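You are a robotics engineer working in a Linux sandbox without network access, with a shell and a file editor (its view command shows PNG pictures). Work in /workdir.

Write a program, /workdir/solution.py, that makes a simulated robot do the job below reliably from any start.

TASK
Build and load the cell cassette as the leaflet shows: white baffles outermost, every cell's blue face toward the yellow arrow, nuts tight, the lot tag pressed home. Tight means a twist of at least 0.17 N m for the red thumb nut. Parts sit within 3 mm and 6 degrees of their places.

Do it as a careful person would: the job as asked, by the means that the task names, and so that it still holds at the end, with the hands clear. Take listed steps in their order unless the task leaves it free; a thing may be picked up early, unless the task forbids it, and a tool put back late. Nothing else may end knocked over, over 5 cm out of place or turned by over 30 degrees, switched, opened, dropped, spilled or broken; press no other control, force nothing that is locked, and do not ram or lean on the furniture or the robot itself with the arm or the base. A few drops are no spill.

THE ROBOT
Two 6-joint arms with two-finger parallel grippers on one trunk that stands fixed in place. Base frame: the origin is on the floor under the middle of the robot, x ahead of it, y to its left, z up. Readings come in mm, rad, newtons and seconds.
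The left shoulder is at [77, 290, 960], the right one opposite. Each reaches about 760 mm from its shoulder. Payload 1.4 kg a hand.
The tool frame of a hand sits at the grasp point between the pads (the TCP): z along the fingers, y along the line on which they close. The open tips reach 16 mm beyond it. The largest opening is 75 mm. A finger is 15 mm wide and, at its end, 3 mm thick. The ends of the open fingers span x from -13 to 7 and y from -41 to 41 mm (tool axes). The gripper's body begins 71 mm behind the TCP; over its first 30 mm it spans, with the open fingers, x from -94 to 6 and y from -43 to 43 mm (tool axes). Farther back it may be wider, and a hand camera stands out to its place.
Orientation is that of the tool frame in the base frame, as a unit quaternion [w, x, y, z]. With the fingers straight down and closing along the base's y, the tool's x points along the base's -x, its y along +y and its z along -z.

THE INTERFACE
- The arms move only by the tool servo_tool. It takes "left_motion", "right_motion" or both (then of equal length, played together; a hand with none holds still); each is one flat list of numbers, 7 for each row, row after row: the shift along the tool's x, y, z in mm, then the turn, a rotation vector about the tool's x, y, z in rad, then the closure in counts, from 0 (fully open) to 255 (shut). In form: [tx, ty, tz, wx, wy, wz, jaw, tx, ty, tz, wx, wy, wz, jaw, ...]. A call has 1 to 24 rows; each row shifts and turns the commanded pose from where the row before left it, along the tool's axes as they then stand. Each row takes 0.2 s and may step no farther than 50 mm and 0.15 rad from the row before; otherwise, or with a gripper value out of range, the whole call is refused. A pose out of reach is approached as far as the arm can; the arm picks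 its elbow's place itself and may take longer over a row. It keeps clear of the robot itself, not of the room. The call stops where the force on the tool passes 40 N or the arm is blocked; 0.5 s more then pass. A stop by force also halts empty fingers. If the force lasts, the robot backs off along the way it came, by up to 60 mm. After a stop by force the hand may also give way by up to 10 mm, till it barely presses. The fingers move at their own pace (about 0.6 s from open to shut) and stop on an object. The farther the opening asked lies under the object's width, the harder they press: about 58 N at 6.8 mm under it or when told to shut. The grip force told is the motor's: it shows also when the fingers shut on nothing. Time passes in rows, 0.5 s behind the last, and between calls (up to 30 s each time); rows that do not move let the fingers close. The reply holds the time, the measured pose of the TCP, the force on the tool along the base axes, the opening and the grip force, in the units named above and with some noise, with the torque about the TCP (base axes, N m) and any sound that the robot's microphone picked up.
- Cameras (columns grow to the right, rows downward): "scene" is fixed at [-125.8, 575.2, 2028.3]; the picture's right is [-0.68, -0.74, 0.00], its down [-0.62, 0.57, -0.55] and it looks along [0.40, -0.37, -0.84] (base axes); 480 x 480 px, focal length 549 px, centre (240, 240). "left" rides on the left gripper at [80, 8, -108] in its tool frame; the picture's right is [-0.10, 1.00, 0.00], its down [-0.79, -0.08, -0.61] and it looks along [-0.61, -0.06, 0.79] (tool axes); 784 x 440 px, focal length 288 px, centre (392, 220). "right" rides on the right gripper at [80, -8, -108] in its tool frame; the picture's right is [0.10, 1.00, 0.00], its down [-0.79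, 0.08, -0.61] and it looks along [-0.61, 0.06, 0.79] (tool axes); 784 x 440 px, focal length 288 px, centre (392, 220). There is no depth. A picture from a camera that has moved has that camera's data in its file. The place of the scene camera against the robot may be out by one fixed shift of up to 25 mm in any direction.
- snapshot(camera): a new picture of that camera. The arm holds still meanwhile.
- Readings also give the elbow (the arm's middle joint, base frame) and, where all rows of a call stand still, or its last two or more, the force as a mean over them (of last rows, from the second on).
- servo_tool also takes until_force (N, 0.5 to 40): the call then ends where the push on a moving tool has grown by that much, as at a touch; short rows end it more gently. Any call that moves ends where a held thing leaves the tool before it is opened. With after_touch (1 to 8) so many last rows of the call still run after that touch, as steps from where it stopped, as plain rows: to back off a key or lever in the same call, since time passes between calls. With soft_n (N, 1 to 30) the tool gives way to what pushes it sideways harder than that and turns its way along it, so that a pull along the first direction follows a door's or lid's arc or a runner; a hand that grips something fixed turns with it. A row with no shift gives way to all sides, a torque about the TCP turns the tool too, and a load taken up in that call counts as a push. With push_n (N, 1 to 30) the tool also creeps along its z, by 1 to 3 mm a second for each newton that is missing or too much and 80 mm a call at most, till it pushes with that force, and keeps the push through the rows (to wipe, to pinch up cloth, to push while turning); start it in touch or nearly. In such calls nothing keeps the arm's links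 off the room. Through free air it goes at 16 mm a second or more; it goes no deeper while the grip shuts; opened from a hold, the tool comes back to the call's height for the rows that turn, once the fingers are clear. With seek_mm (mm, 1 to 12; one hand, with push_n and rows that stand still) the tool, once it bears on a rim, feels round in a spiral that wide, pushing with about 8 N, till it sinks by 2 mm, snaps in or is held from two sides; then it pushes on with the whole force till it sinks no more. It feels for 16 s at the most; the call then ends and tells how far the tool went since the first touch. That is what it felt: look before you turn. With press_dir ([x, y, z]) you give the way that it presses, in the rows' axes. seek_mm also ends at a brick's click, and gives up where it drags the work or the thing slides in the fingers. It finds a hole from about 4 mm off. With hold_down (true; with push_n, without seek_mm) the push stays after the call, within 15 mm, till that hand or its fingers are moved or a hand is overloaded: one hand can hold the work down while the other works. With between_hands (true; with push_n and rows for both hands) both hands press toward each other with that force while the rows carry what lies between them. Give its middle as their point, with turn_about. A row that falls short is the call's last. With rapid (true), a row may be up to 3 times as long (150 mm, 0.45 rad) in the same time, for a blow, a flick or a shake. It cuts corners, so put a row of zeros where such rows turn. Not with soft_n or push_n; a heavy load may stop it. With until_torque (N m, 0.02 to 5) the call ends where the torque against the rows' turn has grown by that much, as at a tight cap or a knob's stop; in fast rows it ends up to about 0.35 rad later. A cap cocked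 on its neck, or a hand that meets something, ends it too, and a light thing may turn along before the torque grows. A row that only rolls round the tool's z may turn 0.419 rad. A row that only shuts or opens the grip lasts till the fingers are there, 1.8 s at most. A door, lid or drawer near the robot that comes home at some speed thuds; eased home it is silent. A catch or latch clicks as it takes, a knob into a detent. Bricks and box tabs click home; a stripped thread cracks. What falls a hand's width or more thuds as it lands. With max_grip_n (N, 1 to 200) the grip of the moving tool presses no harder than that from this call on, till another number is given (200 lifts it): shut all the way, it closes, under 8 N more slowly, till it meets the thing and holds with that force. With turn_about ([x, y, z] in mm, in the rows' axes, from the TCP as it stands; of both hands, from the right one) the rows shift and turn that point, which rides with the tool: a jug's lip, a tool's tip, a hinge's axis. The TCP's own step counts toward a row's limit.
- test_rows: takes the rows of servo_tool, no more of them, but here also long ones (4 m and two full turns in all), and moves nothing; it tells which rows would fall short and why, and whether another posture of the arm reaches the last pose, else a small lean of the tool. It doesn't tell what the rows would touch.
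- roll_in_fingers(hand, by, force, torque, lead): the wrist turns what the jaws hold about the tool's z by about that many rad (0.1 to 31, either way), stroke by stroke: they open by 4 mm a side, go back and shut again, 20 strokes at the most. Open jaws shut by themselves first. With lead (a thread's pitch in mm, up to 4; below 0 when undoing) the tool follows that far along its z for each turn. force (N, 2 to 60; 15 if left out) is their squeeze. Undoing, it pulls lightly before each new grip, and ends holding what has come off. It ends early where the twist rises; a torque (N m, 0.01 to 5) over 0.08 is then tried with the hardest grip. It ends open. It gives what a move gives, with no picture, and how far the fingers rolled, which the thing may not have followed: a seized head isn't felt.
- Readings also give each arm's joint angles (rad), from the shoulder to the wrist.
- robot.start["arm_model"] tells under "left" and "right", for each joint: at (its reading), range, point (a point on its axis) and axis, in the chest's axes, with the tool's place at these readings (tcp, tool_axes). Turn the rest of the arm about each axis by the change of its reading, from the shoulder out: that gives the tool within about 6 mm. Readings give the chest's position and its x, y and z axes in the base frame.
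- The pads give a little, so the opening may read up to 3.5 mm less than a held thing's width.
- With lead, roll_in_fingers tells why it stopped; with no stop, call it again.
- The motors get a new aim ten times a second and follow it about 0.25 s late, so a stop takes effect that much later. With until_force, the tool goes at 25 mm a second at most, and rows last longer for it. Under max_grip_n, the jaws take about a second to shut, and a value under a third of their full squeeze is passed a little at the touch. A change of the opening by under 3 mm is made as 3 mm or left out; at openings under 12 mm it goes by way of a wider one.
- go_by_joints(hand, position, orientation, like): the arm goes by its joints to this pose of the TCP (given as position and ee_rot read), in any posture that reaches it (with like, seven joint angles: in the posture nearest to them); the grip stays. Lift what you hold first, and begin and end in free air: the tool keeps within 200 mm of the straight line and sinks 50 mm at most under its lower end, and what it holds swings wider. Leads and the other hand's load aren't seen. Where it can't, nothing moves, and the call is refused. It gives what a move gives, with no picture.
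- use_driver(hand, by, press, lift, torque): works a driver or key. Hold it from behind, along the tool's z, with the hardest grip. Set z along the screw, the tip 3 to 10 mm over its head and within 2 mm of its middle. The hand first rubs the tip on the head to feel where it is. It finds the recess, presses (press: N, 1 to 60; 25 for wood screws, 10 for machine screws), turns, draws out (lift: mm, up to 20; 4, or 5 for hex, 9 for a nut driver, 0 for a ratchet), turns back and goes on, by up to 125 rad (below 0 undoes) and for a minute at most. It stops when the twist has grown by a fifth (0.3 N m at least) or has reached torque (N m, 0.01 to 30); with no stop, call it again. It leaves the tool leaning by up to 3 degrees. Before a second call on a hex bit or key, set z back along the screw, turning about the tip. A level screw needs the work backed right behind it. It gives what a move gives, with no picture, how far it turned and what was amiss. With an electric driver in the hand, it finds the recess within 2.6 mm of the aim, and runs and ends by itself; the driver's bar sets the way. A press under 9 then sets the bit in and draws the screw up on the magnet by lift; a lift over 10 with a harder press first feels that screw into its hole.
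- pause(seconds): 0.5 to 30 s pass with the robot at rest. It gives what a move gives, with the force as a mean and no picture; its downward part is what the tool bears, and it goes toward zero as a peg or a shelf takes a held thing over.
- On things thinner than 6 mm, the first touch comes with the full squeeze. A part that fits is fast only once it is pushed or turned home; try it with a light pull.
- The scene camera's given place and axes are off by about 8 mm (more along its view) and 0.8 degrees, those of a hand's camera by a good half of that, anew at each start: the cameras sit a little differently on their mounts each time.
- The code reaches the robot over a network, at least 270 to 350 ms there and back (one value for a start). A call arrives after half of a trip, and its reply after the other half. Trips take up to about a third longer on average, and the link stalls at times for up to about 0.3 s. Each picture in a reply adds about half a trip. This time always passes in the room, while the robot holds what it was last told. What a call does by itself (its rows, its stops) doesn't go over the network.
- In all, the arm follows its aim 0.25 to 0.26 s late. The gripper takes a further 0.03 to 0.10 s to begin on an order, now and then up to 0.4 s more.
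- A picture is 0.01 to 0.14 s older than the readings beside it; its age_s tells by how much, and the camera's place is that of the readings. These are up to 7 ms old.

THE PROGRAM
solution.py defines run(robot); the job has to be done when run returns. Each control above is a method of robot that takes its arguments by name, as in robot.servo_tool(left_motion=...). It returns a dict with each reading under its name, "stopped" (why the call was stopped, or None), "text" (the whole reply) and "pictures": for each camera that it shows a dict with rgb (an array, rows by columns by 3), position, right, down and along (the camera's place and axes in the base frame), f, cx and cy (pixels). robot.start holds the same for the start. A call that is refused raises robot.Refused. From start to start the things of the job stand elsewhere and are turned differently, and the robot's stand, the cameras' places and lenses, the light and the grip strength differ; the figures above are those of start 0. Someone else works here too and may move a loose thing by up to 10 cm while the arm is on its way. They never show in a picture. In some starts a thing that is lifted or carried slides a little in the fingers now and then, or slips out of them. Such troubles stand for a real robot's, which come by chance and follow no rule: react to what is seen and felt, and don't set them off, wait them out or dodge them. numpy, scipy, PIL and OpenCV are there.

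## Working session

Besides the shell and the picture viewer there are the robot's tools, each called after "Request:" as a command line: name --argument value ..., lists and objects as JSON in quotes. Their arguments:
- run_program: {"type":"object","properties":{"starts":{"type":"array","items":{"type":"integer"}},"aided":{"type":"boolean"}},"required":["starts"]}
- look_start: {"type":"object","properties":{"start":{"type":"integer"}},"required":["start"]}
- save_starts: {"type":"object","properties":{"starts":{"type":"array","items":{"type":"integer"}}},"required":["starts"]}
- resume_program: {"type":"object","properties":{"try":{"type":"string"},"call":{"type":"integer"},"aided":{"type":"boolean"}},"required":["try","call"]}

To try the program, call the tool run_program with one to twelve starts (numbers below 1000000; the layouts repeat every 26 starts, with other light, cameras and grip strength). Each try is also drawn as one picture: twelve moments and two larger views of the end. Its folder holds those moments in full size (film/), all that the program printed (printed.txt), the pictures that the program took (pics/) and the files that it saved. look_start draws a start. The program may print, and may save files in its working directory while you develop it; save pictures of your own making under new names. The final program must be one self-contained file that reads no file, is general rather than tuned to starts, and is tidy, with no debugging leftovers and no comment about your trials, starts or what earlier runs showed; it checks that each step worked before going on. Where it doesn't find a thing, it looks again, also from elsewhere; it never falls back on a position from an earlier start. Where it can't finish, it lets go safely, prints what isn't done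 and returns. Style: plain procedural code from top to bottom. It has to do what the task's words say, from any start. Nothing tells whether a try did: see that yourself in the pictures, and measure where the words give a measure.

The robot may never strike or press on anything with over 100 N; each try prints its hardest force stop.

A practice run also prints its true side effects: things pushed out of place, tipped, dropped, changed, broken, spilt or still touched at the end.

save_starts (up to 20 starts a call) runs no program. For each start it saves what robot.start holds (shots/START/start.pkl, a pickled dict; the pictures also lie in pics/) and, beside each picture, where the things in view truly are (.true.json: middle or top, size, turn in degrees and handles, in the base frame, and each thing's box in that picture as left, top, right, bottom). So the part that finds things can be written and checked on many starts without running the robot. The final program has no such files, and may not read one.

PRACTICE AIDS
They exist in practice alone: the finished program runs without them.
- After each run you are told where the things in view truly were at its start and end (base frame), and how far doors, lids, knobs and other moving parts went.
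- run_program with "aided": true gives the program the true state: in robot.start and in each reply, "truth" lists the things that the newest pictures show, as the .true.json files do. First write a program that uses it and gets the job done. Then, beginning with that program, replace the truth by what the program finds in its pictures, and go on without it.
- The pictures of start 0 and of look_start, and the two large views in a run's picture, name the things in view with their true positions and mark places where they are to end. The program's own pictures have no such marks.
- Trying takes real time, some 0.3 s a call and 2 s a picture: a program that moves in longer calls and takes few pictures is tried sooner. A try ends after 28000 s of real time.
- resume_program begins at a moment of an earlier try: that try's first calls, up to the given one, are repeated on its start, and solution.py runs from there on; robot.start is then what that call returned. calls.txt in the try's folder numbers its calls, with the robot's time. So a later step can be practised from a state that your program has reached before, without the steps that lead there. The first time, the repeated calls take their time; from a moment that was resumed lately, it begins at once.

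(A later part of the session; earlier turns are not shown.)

View /workdir/v/m.png

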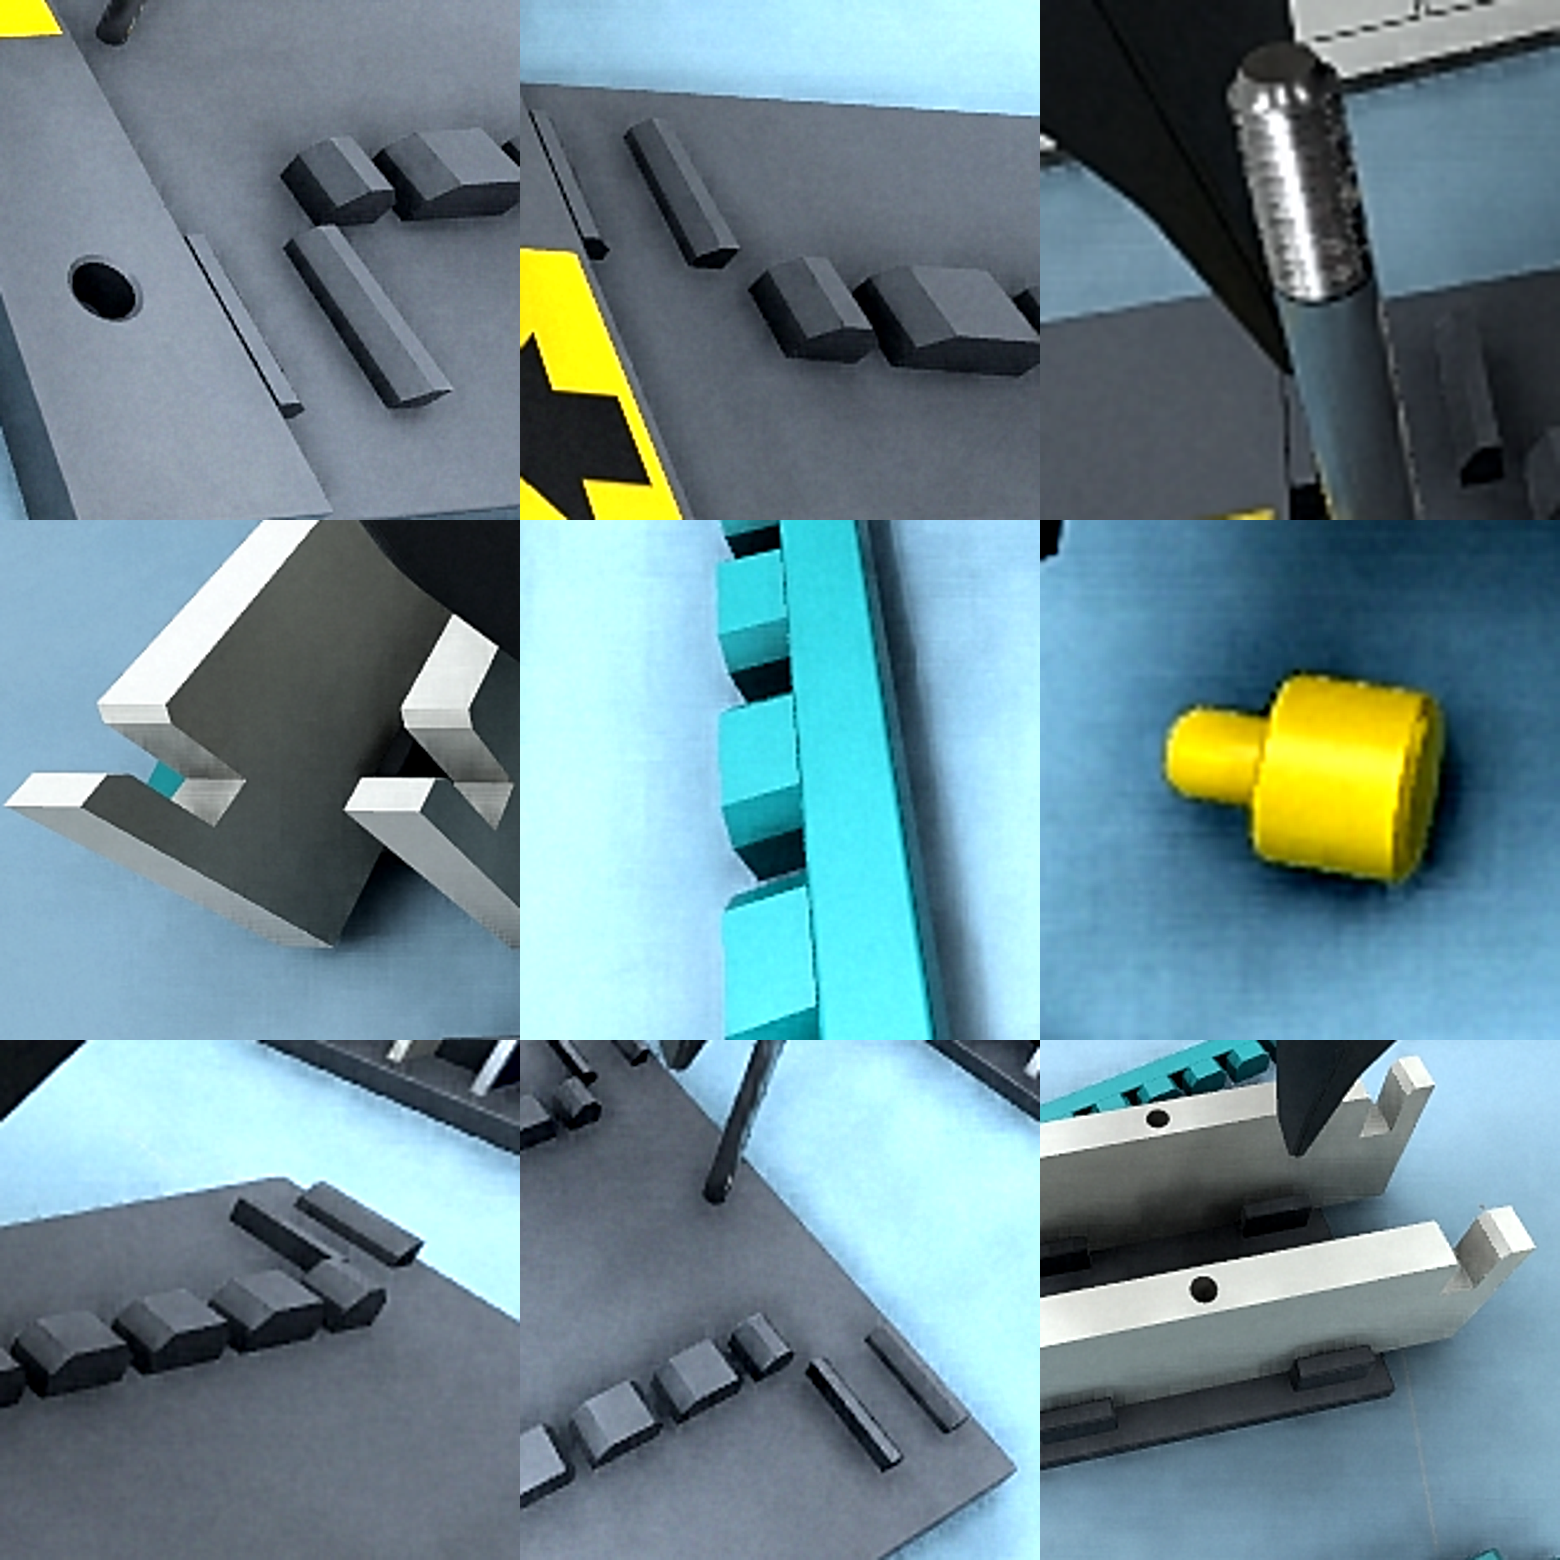

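```bash
cd /workdir
cat > geo.py <<'EOF'
import numpy as np, cv2, pickle
from scipy.spatial.transform import Rotation as Rot
np.set_printoptions(precision=2,suppress=True,linewidth=170)
def T(R=np.eye(3),p=(0,0,0)):
    M=np.eye(4);M[:3,:3]=R;M[:3,3]=p;return M
def inv(M): return T(M[:3,:3].T,-M[:3,:3].T@M[:3,3])
def ap(M,P): return P@M[:3,:3].T+M[:3,3]
def flat(x,y,yaw,z=740): return T(Rot.from_euler('z',yaw,degrees=True).as_matrix(),(x,y,z))
def expm(v): return T(Rot.from_rotvec(v[3:]).as_matrix(),v[:3])
def camT(p):
    R=np.array([p['right'],p['down'],p['along']]).T; U,_,V=np.linalg.svd(R); return T(U@V,p['position'])
def prism(prof,axis,lo,hi,smooth=False,solid=True):
    prof=np.array(prof,float); n=len(prof); o=[i for i in range(3) if i!=axis]
    V=np.zeros((2,n,3)); V[:,:,o]=prof; V[0,:,axis]=lo; V[1,:,axis]=hi
    segs=[(V[k,i],V[k,(i+1)%n]) for k in(0,1) for i in range(n)]
    if not smooth: segs+=[(V[0,i],V[1,i]) for i in range(n)]
    c=V.mean((0,1)); pl=[]
    for i in range(n):
        nn=np.cross(V[0,(i+1)%n]-V[0,i],np.eye(3)[axis]); nn/=np.linalg.norm(nn)
        if nn@(V[0,i]-c)<0: nn=-nn
        pl.append([*nn,nn@V[0,i]])
    e=np.eye(3)[axis]; pl+=[[*e,max(lo,hi)],[*-e,-min(lo,hi)]]
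    return dict(segs=np.array(segs),planes=np.array(pl) if solid else None)
def box(x0,x1,y0,y1,z0,z1): return prism([(x0,y0),(x1,y0),(x1,y1),(x0,y1)],2,z0,z1)
def line(pts,closed=True):
    P=np.array(pts,float); s=np.stack([P,np.roll(P,-1,0)],1); return dict(segs=s if closed else s[:-1],planes=None)
def ring(x,y,z,r,n=16): return line([(x+r*np.cos(a),y+r*np.sin(a),z) for a in np.arange(n)*2*np.pi/n])
def tooth(a,b,z0,z1,c,h): return [(a,z0),(b,z0),(b,z1-h),(b-c,z1),(a+c,z1),(a,z1-h)]
def inside(parts,P):
    r=np.zeros(len(P),bool)
    for s in parts:
        if s['planes'] is not None: r|=(P@s['planes'][:,:3].T<=s['planes'][:,3]+1e-6).all(1)
    return r
def samples(parts,step=4):
    segs=np.concatenate([s['segs'] for s in parts]); paint=np.concatenate([[s['planes'] is None]*len(s['segs']) for s in parts])
    L=np.linalg.norm(segs[:,1]-segs[:,0],axis=1); n=np.maximum(1,np.round(L/step)).astype(int)
    idx=np.repeat(np.arange(len(segs)),n); t=np.concatenate([(np.arange(k)+.5)/k for k in n])
    P=segs[idx,0]+t[:,None]*(segs[idx,1]-segs[idx,0]); D=(segs[idx,1]-segs[idx,0])/L[idx,None]
    a=np.cross(D,[.36,.48,.8]); a/=np.linalg.norm(a,axis=1)[:,None]; b=np.cross(D,a)
    ang=np.arange(24)*np.pi/12+.01
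    cnt=sum(inside(parts,P+.2*(np.cos(x)*a+np.sin(x)*b)).astype(int) for x in ang)
    keep=paint[idx]|((cnt!=12)&(cnt<24))
    return idx[keep],t[keep]
def pts(parts,idx,t):
    segs=np.concatenate([s['segs'] for s in parts]); D=segs[idx,1]-segs[idx,0]
    return segs[idx,0]+t[:,None]*D, D/np.linalg.norm(D,axis=1)[:,None]
def hidden(parts,P,eye):
    d=eye-P; L=np.linalg.norm(d,axis=1); d=d/L[:,None]; r=np.zeros(len(P),bool)
    for s in parts:
        pl=s['planes']
        if pl is None: continue
        den=d@pl[:,:3].T; num=pl[:,3]-0.05-P@pl[:,:3].T
        with np.errstate(divide='ignore',invalid='ignore'): tt=num/den
        t0=np.where(den<0,tt,0).max(1); t1=np.where(den>=0,tt,1e9).min(1)
        r|=np.maximum(t0,0)<np.minimum(t1,L)
    return r
def proj(pic,C): return C[:,:2]/C[:,2:]*pic['f']+[pic['cx']-.5,pic['cy']-.5]
def prep(pic):
    if 'im' not in pic: pic['im']=cv2.GaussianBlur(np.sqrt(pic['rgb'].astype(np.float32)+8)*16,(0,0),0.6)
    return pic['im']
def normals(pic,C,D):
    t=D[:,:2]*C[:,2:]-C[:,:2]*D[:,2:]; t/=np.linalg.norm(t,axis=1)[:,None]+1e-9; return t,np.stack([-t[:,1],t[:,0]],1)
def profile(pic,uv,t,n,k):
    im=prep(pic); s=np.arange(-k-1,k+1.01,.5,dtype=np.float32); acc=0
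    for o in(-1.5,0,1.5):
        g=(uv+o*t)[:,None,:]+s[None,:,None]*n[:,None,:]
        acc=acc+cv2.remap(im,g[...,0].astype(np.float32),g[...,1].astype(np.float32),cv2.INTER_LINEAR,borderMode=cv2.BORDER_REPLICATE)
    return s[1:-1],np.linalg.norm(acc[:,2:]-acc[:,:-2],axis=2)/3
def match(pic,uv,t,n,k,sig,thr=2.5):
    s,g=profile(pic,uv,t,n,k)
    pk=(g[:,1:-1]>g[:,:-2])&(g[:,1:-1]>=g[:,2:])&(g[:,1:-1]>thr)
    sc=np.where(pk,np.sqrt(g[:,1:-1])*np.exp(-.5*(s[1:-1]/sig)**2),0); j=sc.argmax(1)+1; i=np.arange(len(uv))
    a,b,c=g[i,j-1],g[i,j],g[i,j+1]
    off=s[j]+.25*(a-c)/np.minimum(a-2*b+c,-1e-6)
    return off,np.where(sc.max(1)>0,b,0)
def overlay(pic,items,scale=2):
    im=cv2.resize(pic['rgb'],None,fx=scale,fy=scale,interpolation=cv2.INTER_CUBIC)
    im=(255*(im/255.)**.75).astype(np.uint8)
    for uv,col in items:
        for u,v in uv:
            if abs(u)<3000 and abs(v)<3000: cv2.circle(im,(int(((u+.5)*scale-.5)*16),int(((v+.5)*scale-.5)*16)),14,col,-1,cv2.LINE_AA,4)
    return im[::-1,::-1].copy()
def gripmask(shots):
    A=np.array([s['rgb'] for s in shots],np.float32).mean(3)
    m=(np.percentile(A,85,axis=0)<105).astype(np.uint8); m=cv2.morphologyEx(m,cv2.MORPH_OPEN,np.ones((3,3)))
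    n,l,st,_=cv2.connectedComponentsWithStats(m); m=(l==l[435,392]).astype(np.uint8)
    return cv2.dilate(cv2.morphologyEx(m,cv2.MORPH_CLOSE,np.ones((15,15))),np.ones((9,9)))>0
EOF
cat > mdl.py <<'EOF'
from geo import *
P0=dict(b_x0=-158,b_x1=128,b_w=84,b_h=8,s_x=-128,s_h=12,stud=116,stud_r=3,t_y0=32,t_y1=44,t_h=18,t_c=3,t_ch=3,slot=5.5,pitch=22,t_end=99,
 g_in=6.5,g_out=10.5,g_y0=50,g_y1=74,g_h=13,g_c=1.5,g_ch=1.5,a_x0=-156,a_x1=-130,a_y0=-5,a_y1=45,h_x=-143,h_y=-52,h_r=5,stud_h=101,thr_z=87,
 e_t=6,e_w=84,e_h=66,n_0=63,n_1=75,n_z=46,n_c=2,n_ch=2,e_r=3.6,
 c_l=124,c_y0=-9,c_y1=1,c_y2=9,c_h=14,ct_h=14,ct_z0=0,ct_c=3,ct_ch=3,c_slot=5.5,c_end=99)
def base(p):
    s=[box(p['b_x0'],p['b_x1'],-p['b_w'],p['b_w'],0,p['b_h']),box(p['b_x0'],p['s_x'],-p['b_w'],p['b_w'],p['b_h'],p['s_h'])]
    for sy in(-1,1):
        for k in range(-5,5):
            a=max(k*p['pitch']+p['slot']/2,-p['t_end']); b=min((k+1)*p['pitch']-p['slot']/2,p['t_end'])
            s.append(prism(tooth(a,b,p['b_h'],p['t_h'],p['t_c'],p['t_ch']),1,sy*p['t_y0'],sy*p['t_y1']))
        for sx in(-1,1):
            for d in(-1,1):
                a,b=sorted([sx*p['stud']+d*p['g_in'],sx*p['stud']+d*p['g_out']])
                s.append(prism(tooth(a,b,p['b_h'],p['g_h'],p['g_c'],p['g_ch']),1,sy*p['g_y0'],sy*p['g_y1']))
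    z=p['s_h']+.1
    s.append(line([(p['a_x0'],p['a_y0'],z),(p['a_x1'],p['a_y0'],z),(p['a_x1'],p['a_y1'],z),(p['a_x0'],p['a_y1'],z)]))
    s.append(ring(p['h_x'],p['h_y'],z,p['h_r']))
    return s
def endplate(p):
    w,h,a,b,z,c,ch=p['e_w'],p['e_h'],p['n_0'],p['n_1'],p['n_z'],p['n_c'],p['n_ch']; t=p['e_t']
    s=[box(-t,t,-w,w,0,z),prism(tooth(-a,a,z,h,c,ch),0,-t,t),ring(0,0,h+.05,p['e_r'],12)]
    for k in(-1,1): s.append(prism([(k*b,z),(k*w,z),(k*w,h),(k*(b+c),h),(k*b,h-ch)],0,-t,t))
    return s
def comb(p):
    s=[box(-p['c_l'],p['c_l'],p['c_y0'],p['c_y1'],0,p['c_h'])]
    for k in range(-5,5):
        a=max(k*p['pitch']+p['c_slot']/2,-p['c_end']); b=min((k+1)*p['pitch']-p['c_slot']/2,p['c_end'])
        s.append(prism(tooth(a,b,p['ct_z0'],p['ct_h'],p['ct_c'],p['ct_ch']),1,p['c_y1'],p['c_y2']))
    return s
EOF
cat > t1.py <<'EOF'
from mdl import *
log,shots=pickle.load(open('runs/007_start0/log.pkl','rb'))
p=P0
objs=[(base,flat(483,70,-96)@T(p=(15,0,0))),(endplate,flat(463,373,-92,748)),(endplate,flat(465,427,-92,748)),(comb,flat(423,285,8)),(comb,flat(532,502,-168))]
ims=[]
for pic in (shots[0],shots[4]):
    C=camT(pic); it=[]
    for f,M in objs:
        parts=f(p); P,D=pts(parts,*samples(parts,2)); A=inv(C)@M
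        v=~hidden(parts,P,inv(A)[:3,3]); Q=ap(A,P[v]); it.append((proj(pic,Q[Q[:,2]>10]),(255,0,0)))
    ims.append(overlay(pic,it))
cv2.imwrite('v/m.png',np.vstack(ims)[...,::-1])
EOF
python3 t1.py
```

```text
(no output)
```

View /workdir/v/m.png

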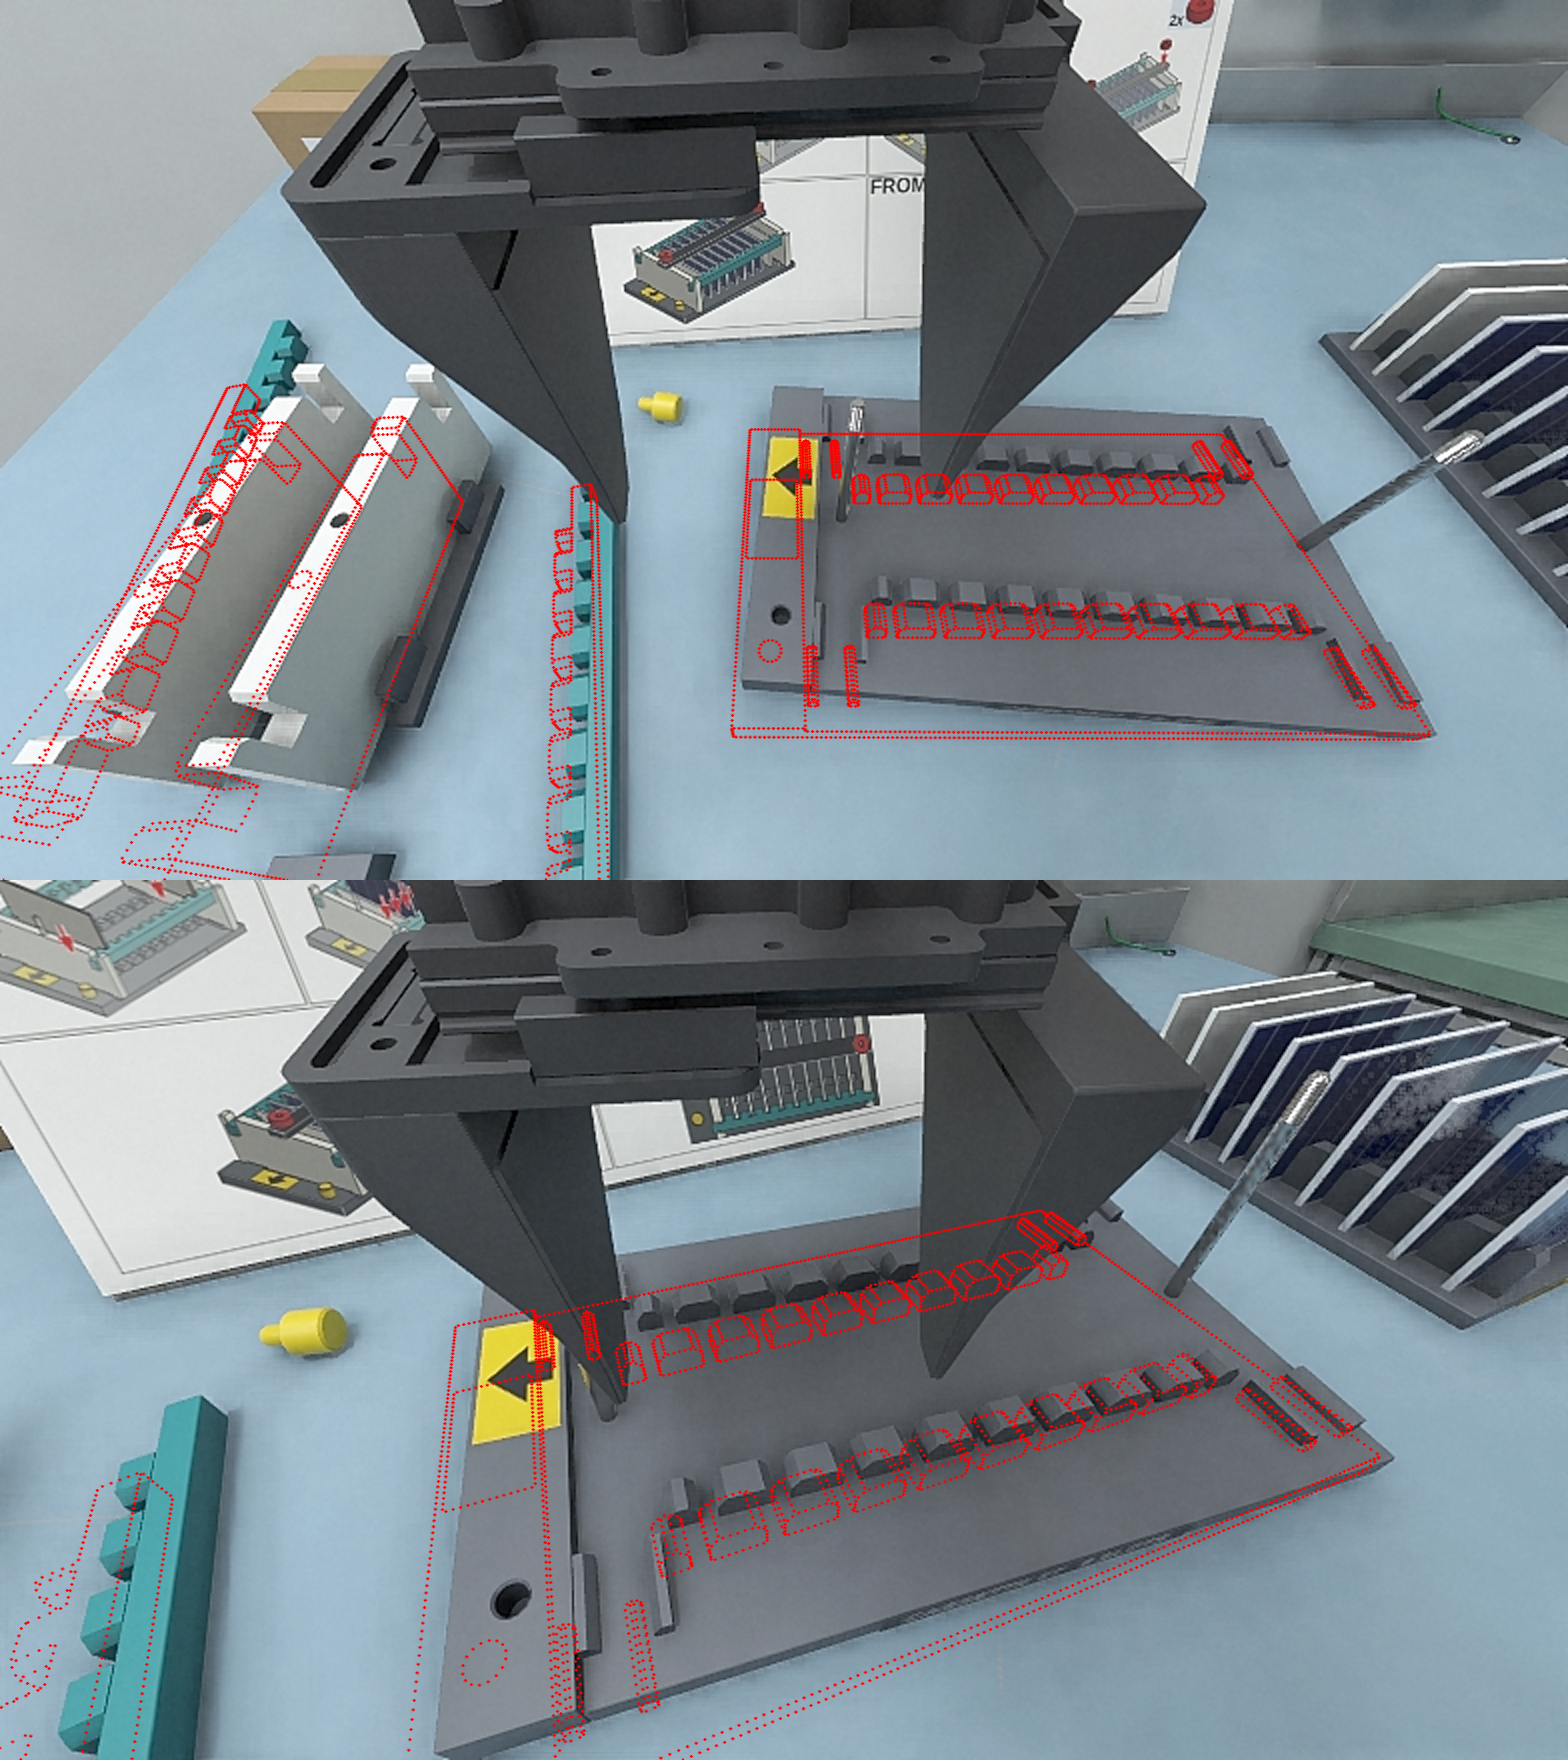

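```bash
cd /workdir && cat > fitgeo.py <<'EOF'
from mdl import *
import itertools
def orient_maps(pic,blur):
    im=prep(pic); gx=cv2.Sobel(im,cv2.CV_32F,1,0)/8; gy=cv2.Sobel(im,cv2.CV_32F,0,1)/8
    out=[]
    for k in range(8):
        a=k*np.pi/8; g=np.linalg.norm(gx*np.cos(a)+gy*np.sin(a),axis=2)-np.linalg.norm(-gx*np.sin(a)+gy*np.cos(a),axis=2)
        g=np.clip((g-1.5)/6,0,1); g[pic['mask']]=0
        out.append(cv2.GaussianBlur(cv2.dilate(g,np.ones((3,3))),(0,0),blur))
    return np.array(out)
def visible(pic,C,objs,built):
    out=[]
    for i,(f,M) in enumerate(objs):
        parts,idx,t=built[f]; P,D=pts(parts,idx,t); W=ap(M,P); Q=ap(inv(C),W)
        ok=Q[:,2]>20; uv=proj(pic,np.where(ok[:,None],Q,1))
        ok&=(uv[:,0]>4)&(uv[:,0]<779)&(uv[:,1]>4)&(uv[:,1]<435)
        k=np.where(ok)[0]; k=k[~pic['mask'][uv[k,1].astype(int),uv[k,0].astype(int)]]
        for g,N in objs: k=k[~hidden(built[g][0],ap(inv(N),W[k]),ap(inv(N),C[:3,3]))]
        out.append(k)
    return out
def coarse(pic,objs,built,C,rng=7,stp=1.):
    vis=visible(pic,C,objs,built); W=[];Dd=[]
    for (f,M),k in zip(objs,vis):
        P,D=pts(*built[f]); W.append(ap(M,P[k]));Dd.append(D[k]@M[:3,:3].T)
    W=np.concatenate(W)[::2];Dd=np.concatenate(Dd)[::2]
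    Q=ap(inv(C),W); t,n=normals(pic,Q,Dd@C[:3,:3]); b=np.round(np.arctan2(n[:,1],n[:,0])/(np.pi/8)).astype(int)%8
    G=orient_maps(pic,2.5); best=(-1,None); piv=np.array([0,0,60.])
    for r in itertools.product(np.arange(-rng,rng+.1,stp),np.arange(-rng,rng+.1,stp),np.arange(-rng,rng+.1,stp*1.5)):
        R=Rot.from_rotvec(np.radians(r)).as_matrix(); uv=proj(pic,(Q-piv)@R+piv).round().astype(int)
        sc=G[b,uv[:,1].clip(0,439),uv[:,0].clip(0,783)].mean()
        if sc>best[0]: best=(sc,C@T(R,piv-R@piv),r)
    return best
def bundle(shots,Cs,objs,p,free,sched,fixobj=(0,),step=3,planar=True):
    fs=set(f for f,M in objs); objs=list(objs); p=dict(p)
    for k,sig in sched:
        built={}
        for f in fs: parts=f(p); built[f]=(parts,*samples(parts,step))
        dP={f:[] for f in fs}
        for f in fs:
            P,_=pts(*built[f])
            for n in free: dP[f].append((pts(f({**p,n:p[n]+.01}),*built[f][1:])[0]-P)/.01)
        N=6*len(shots)+6*len(objs)+len(free); H=np.zeros((N,N)); g=np.zeros(N); allr=[]
        for si,(pic,C) in enumerate(zip(shots,Cs)):
            for oi,((f,M),kk) in enumerate(zip(objs,visible(pic,C,objs,built))):
                if len(kk)<5: continue
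                P,D=pts(*built[f]); P=P[kk]; A=inv(C)@M; Q=ap(A,P); uv=proj(pic,Q); t,n=normals(pic,Q,D[kk]@A[:3,:3].T)
                off,st=match(pic,uv,t,n,k,sig)
                w=np.minimum(st/12,1)/(1+(off/(sig*.5))**2)**2
                a=np.c_[n,-(n*Q[:,:2]).sum(1)/Q[:,2]]*pic['f']/Q[:,2:]; ao=a@A[:3,:3]
                J=np.zeros((len(P),N)); J[:,6*si:6*si+6]=-np.c_[a,np.cross(Q,a)]
                o=6*len(shots)+6*oi; J[:,o:o+6]=np.c_[ao,np.cross(P,ao)]
                for j in range(len(free)): J[:,N-len(free)+j]=(ao*dP[f][j][kk]).sum(1)
                H+=J.T@(J*w[:,None]); g+=J.T@(w*off); allr.append(off[st>6])
        lam=np.r_[np.tile([.01]*3+[100]*3,len(shots)),np.concatenate([[1e9]*3+[1e13]*3 if i in fixobj else ([.1,.1,1e9,1e13,1e13,100] if planar else [.1]*3+[100]*3) for i in range(len(objs))]),[1.]*len(free)]
        x=np.linalg.solve(H+np.diag(lam),g)
        Cs=[C@expm(x[6*i:6*i+6]) for i,C in enumerate(Cs)]
        objs=[(f,M@expm(x[6*len(shots)+6*i:][:6])) for i,(f,M) in enumerate(objs)]
        for j,n in enumerate(free): p[n]+=x[N-len(free)+j]
    r=np.concatenate(allr); print('med',np.median(abs(r)).round(3),'inl',(abs(r)<1).mean().round(3))
    return Cs,objs,p
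def show(shots,Cs,objs,p,out,scale=2,cols=1,step=3):
    built={}
    for f,M in objs: parts=f(p); built[f]=(parts,*samples(parts,step))
    ims=[]
    for pic,C in zip(shots,Cs):
        ims.append(overlay(pic,[(proj(pic,ap(inv(C)@M,pts(*built[f])[0][k])),(255,0,0)) for (f,M),k in zip(objs,visible(pic,C,objs,built))],scale))
    while len(ims)%cols: ims.append(ims[0]*0)
    cv2.imwrite(out,np.vstack([np.hstack(ims[i:i+cols]) for i in range(0,len(ims),cols)])[...,::-1])
EOF
cat > t2.py <<'EOF'
from fitgeo import *
log,shots=pickle.load(open('runs/007_start0/log.pkl','rb'))
L=[s for s in shots if s['cam']=='left'][:16]; m=gripmask(L)
for s in L: s['mask']=m
p=dict(P0,slot=6.5,t_h=16)
objs=[(base,flat(483,70,-96)@T(p=(15,0,0))),(endplate,flat(463,373,-92,748)),(endplate,flat(465,427,-92,748)),(comb,flat(423,285,8)),(comb,flat(532,502,-168))]
built={}
for f,M in objs: parts=f(p); built[f]=(parts,*samples(parts,4))
Cs=[]
for s in L:
    sc,C,r=coarse(s,objs,built,camT(s),8,1.); print(round(sc,3),np.array(r)); Cs.append(C)
Cs,objs,p=bundle(L,Cs,objs,p,[],[(10,8)]*3+[(8,5)]*3+[(5,3)]*3,fixobj=range(5))
pickle.dump((L,Cs,[M for f,M in objs],p),open('g1.pkl','wb'))
show(L,Cs,objs,p,'v/m.png',.66,3,5)
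EOF
time python3 t2.py
```

```text
0.61 [ 5.   3.  -3.5]
0.576 [ 5.   4.  -3.5]
0.545 [ 2.   6.  -0.5]
0.566 [ 5.  -1.  -6.5]
0.541 [ 5.  3. -2.]
0.53 [ 6.   2.  -3.5]
0.595 [ 7.   4.  -3.5]
0.527 [1. 5. 1.]
0.563 [ 3.  -2.  -6.5]
0.445 [ 3.   0.  -3.5]
0.502 [ 2.   1.  -3.5]
0.568 [ 6.   1.  -3.5]
0.468 [ 2.   0.  -3.5]
0.506 [ 5.   2.  -3.5]
0.528 [ 5.  2. -2.]
0.578 [ 2.   3.  -0.5]
med 0.867 inl 0.55
real	0m12.060s
user	0m16.591s
sys	0m0.457s
```

View /workdir/v/m.png

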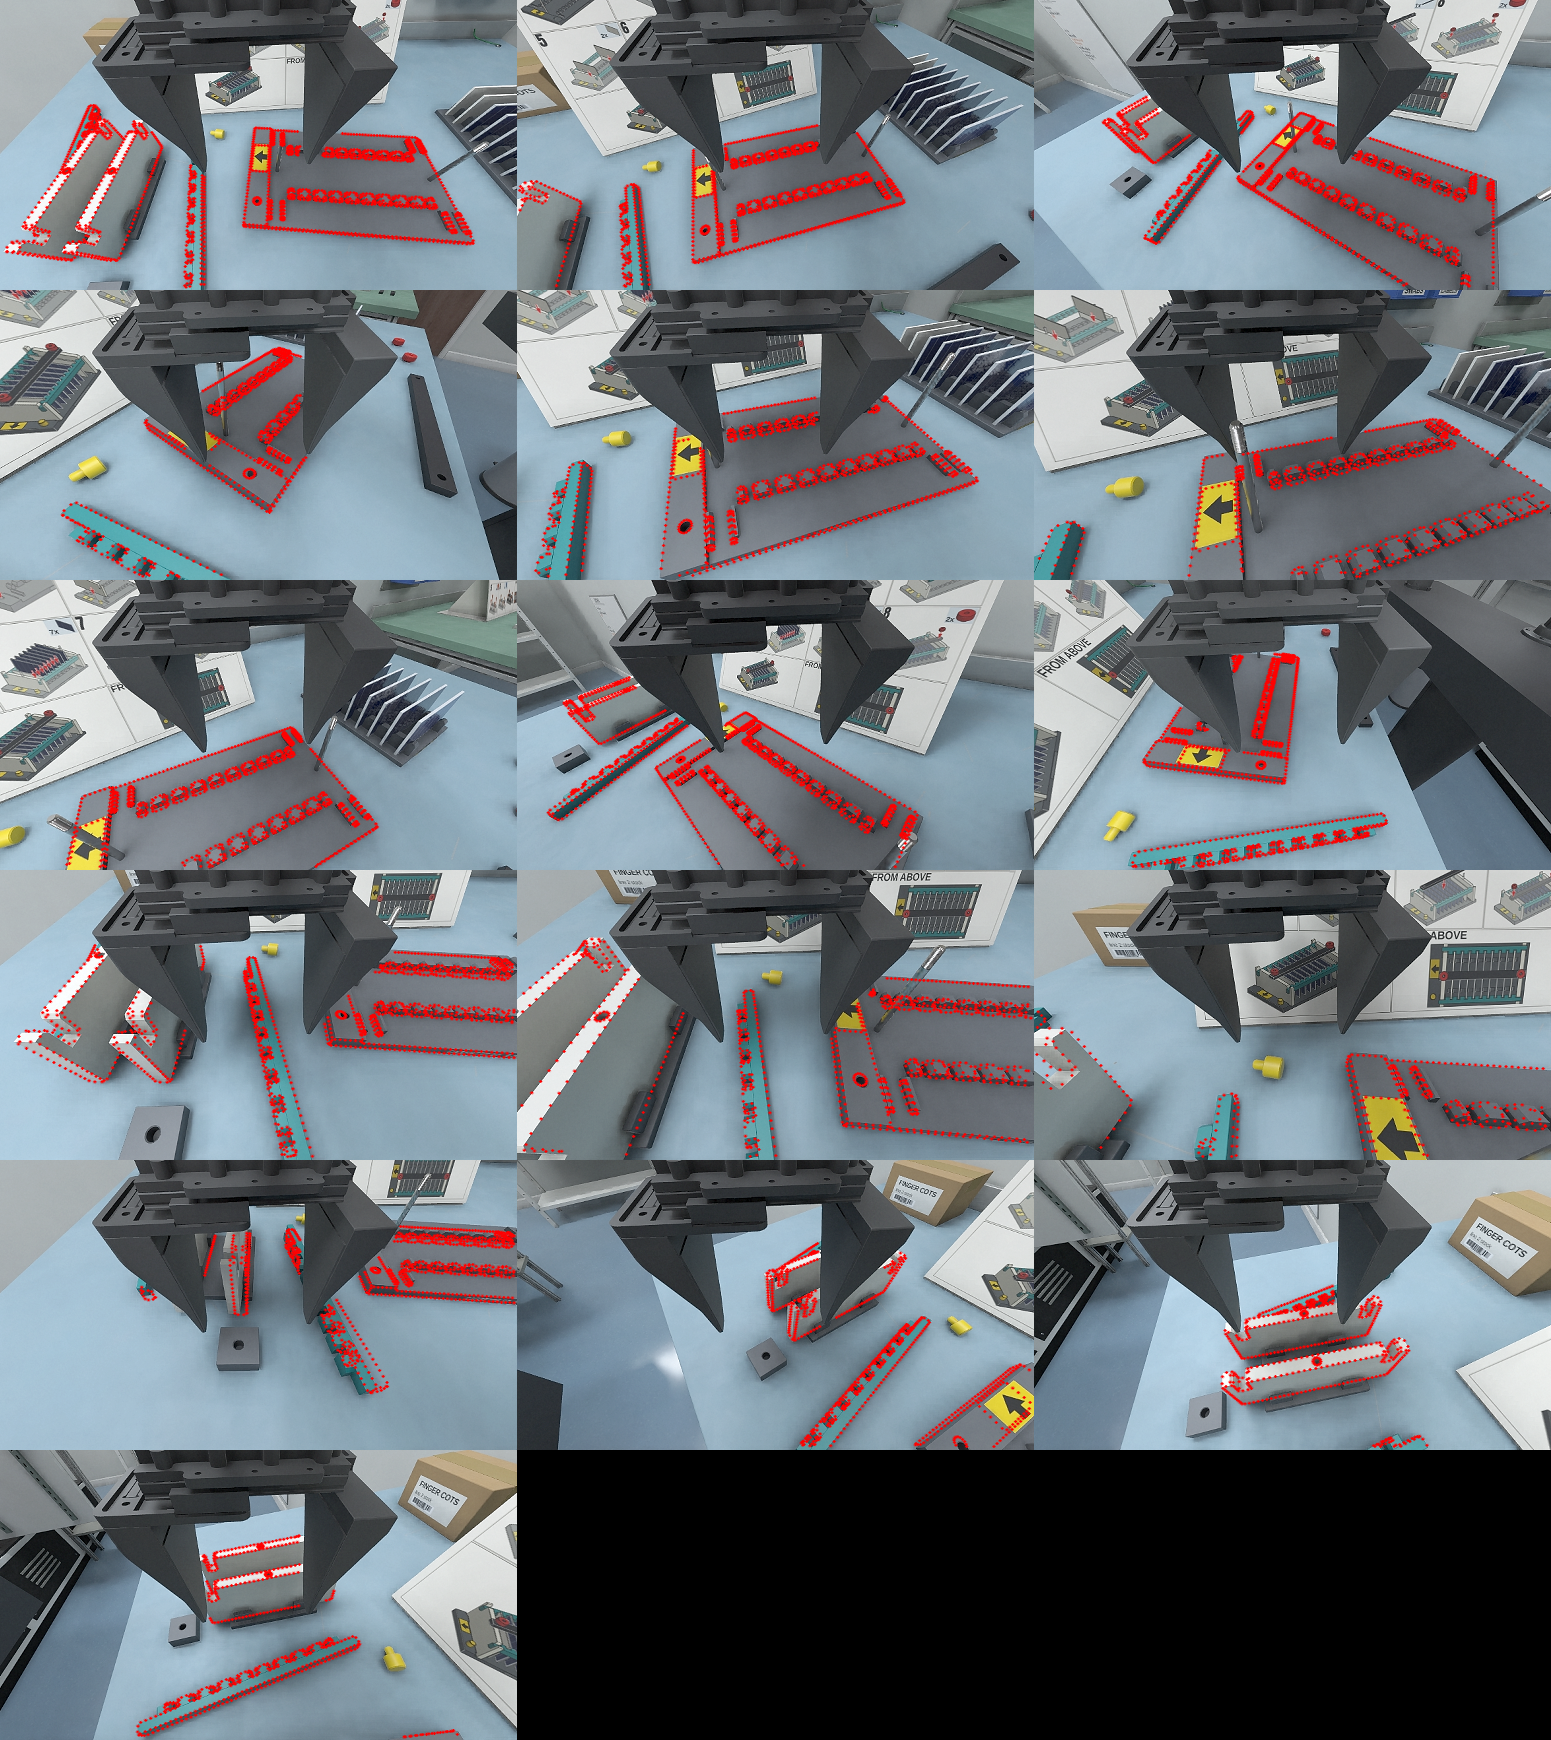

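```bash
cd /workdir && cat > t3.py <<'EOF'
from fitgeo import *
L,Cs,Ms,p=pickle.load(open('g1.pkl','rb'))
keep=[i for i in range(16) if i not in(12,13)]
L=[L[i] for i in keep];Cs=[Cs[i] for i in keep]
objs=list(zip([base,endplate,endplate,comb,comb],Ms))
fixed=('b_w','b_x0','b_x1','stud_r','stud_h','thr_z','e_w','e_h','e_t','c_l','c_y0','c_y2','c_h','ct_z0','pitch')
big=['b_h','s_x','s_h','stud','t_y0','t_y1','t_h','t_end','g_y0','g_y1','a_x0','a_x1','a_y0','a_y1','h_x','h_y','n_0','n_1','n_z','c_y1','c_end']
Cs,objs,p=bundle(L,Cs,objs,p,big,[(8,5)]*4+[(5,3)]*6)
free=[k for k in p if k not in fixed]
Cs,objs,p=bundle(L,Cs,objs,p,free,[(5,2.5)]*6+[(3,1.5)]*6)
Cs,objs,p=bundle(L,Cs,objs,p,free+['b_x0','b_x1','pitch','e_w','e_h','e_t','c_l','c_y0','c_h'],[(3,1.5)]*6+[(2,1)]*6)
print({k:round(float(v),2) for k,v in p.items()})
for f,M in objs: print(M[:3,3],np.degrees(np.arctan2(M[1,0],M[0,0])))
pickle.dump((L,Cs,[M for f,M in objs],p),open('g2.pkl','wb'))
show([L[4],L[9]],[Cs[4],Cs[9]],objs,p,'v/m.png',2,1,3)
EOF
time python3 t3.py
```

```text
med 0.457 inl 0.733
med 0.19 inl 0.884
med 0.138 inl 0.936
{'b_x0': -156.32, 'b_x1': 129.93, 'b_w': 84.0, 'b_h': 9.78, 's_x': -126.47, 's_h': 15.77, 'stud': 114.3, 'stud_r': 3.0, 't_y0': 35.07, 't_y1': 45.15, 't_h': 19.89, 't_c': 2.93, 't_ch': 4.12, 'slot': 5.07, 'pitch': 22.05, 't_end': 100.22, 'g_in': 6.98, 'g_out': 9.84, 'g_y0': 47.75, 'g_y1': 72.56, 'g_h': 12.31, 'g_c': 0.0, 'g_ch': -0.02, 'a_x0': -154.55, 'a_x1': -128.17, 'a_y0': -4.89, 'a_y1': 45.49, 'h_x': -141.57, 'h_y': -55.5, 'h_r': 4.2, 'stud_h': 101.0, 'thr_z': 87.0, 'e_t': 6.12, 'e_w': 84.18, 'e_h': 66.0, 'n_0': 65.25, 'n_1': 76.07, 'n_z': 43.97, 'n_c': 1.9, 'n_ch': 3.11, 'e_r': 3.32, 'c_l': 124.16, 'c_y0': -8.73, 'c_y1': 0.59, 'c_y2': 9.0, 'c_h': 13.58, 'ct_h': 13.81, 'ct_z0':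 0.0, 'ct_c': 2.92, 'ct_ch': 4.11, 'c_slot': 5.04, 'c_end': 96.61}
[481.43  55.08 740.  ] -95.99999947661834
[463.51 372.51 748.  ] -92.4898018067066
[465.88 426.56 748.  ] -92.46462880093279
[423.56 284.35 740.  ] 7.922819731742816
[533.88 501.38 740.  ] -168.39969360348167
real	0m25.660s
user	0m40.813s
sys	0m0.192s
```

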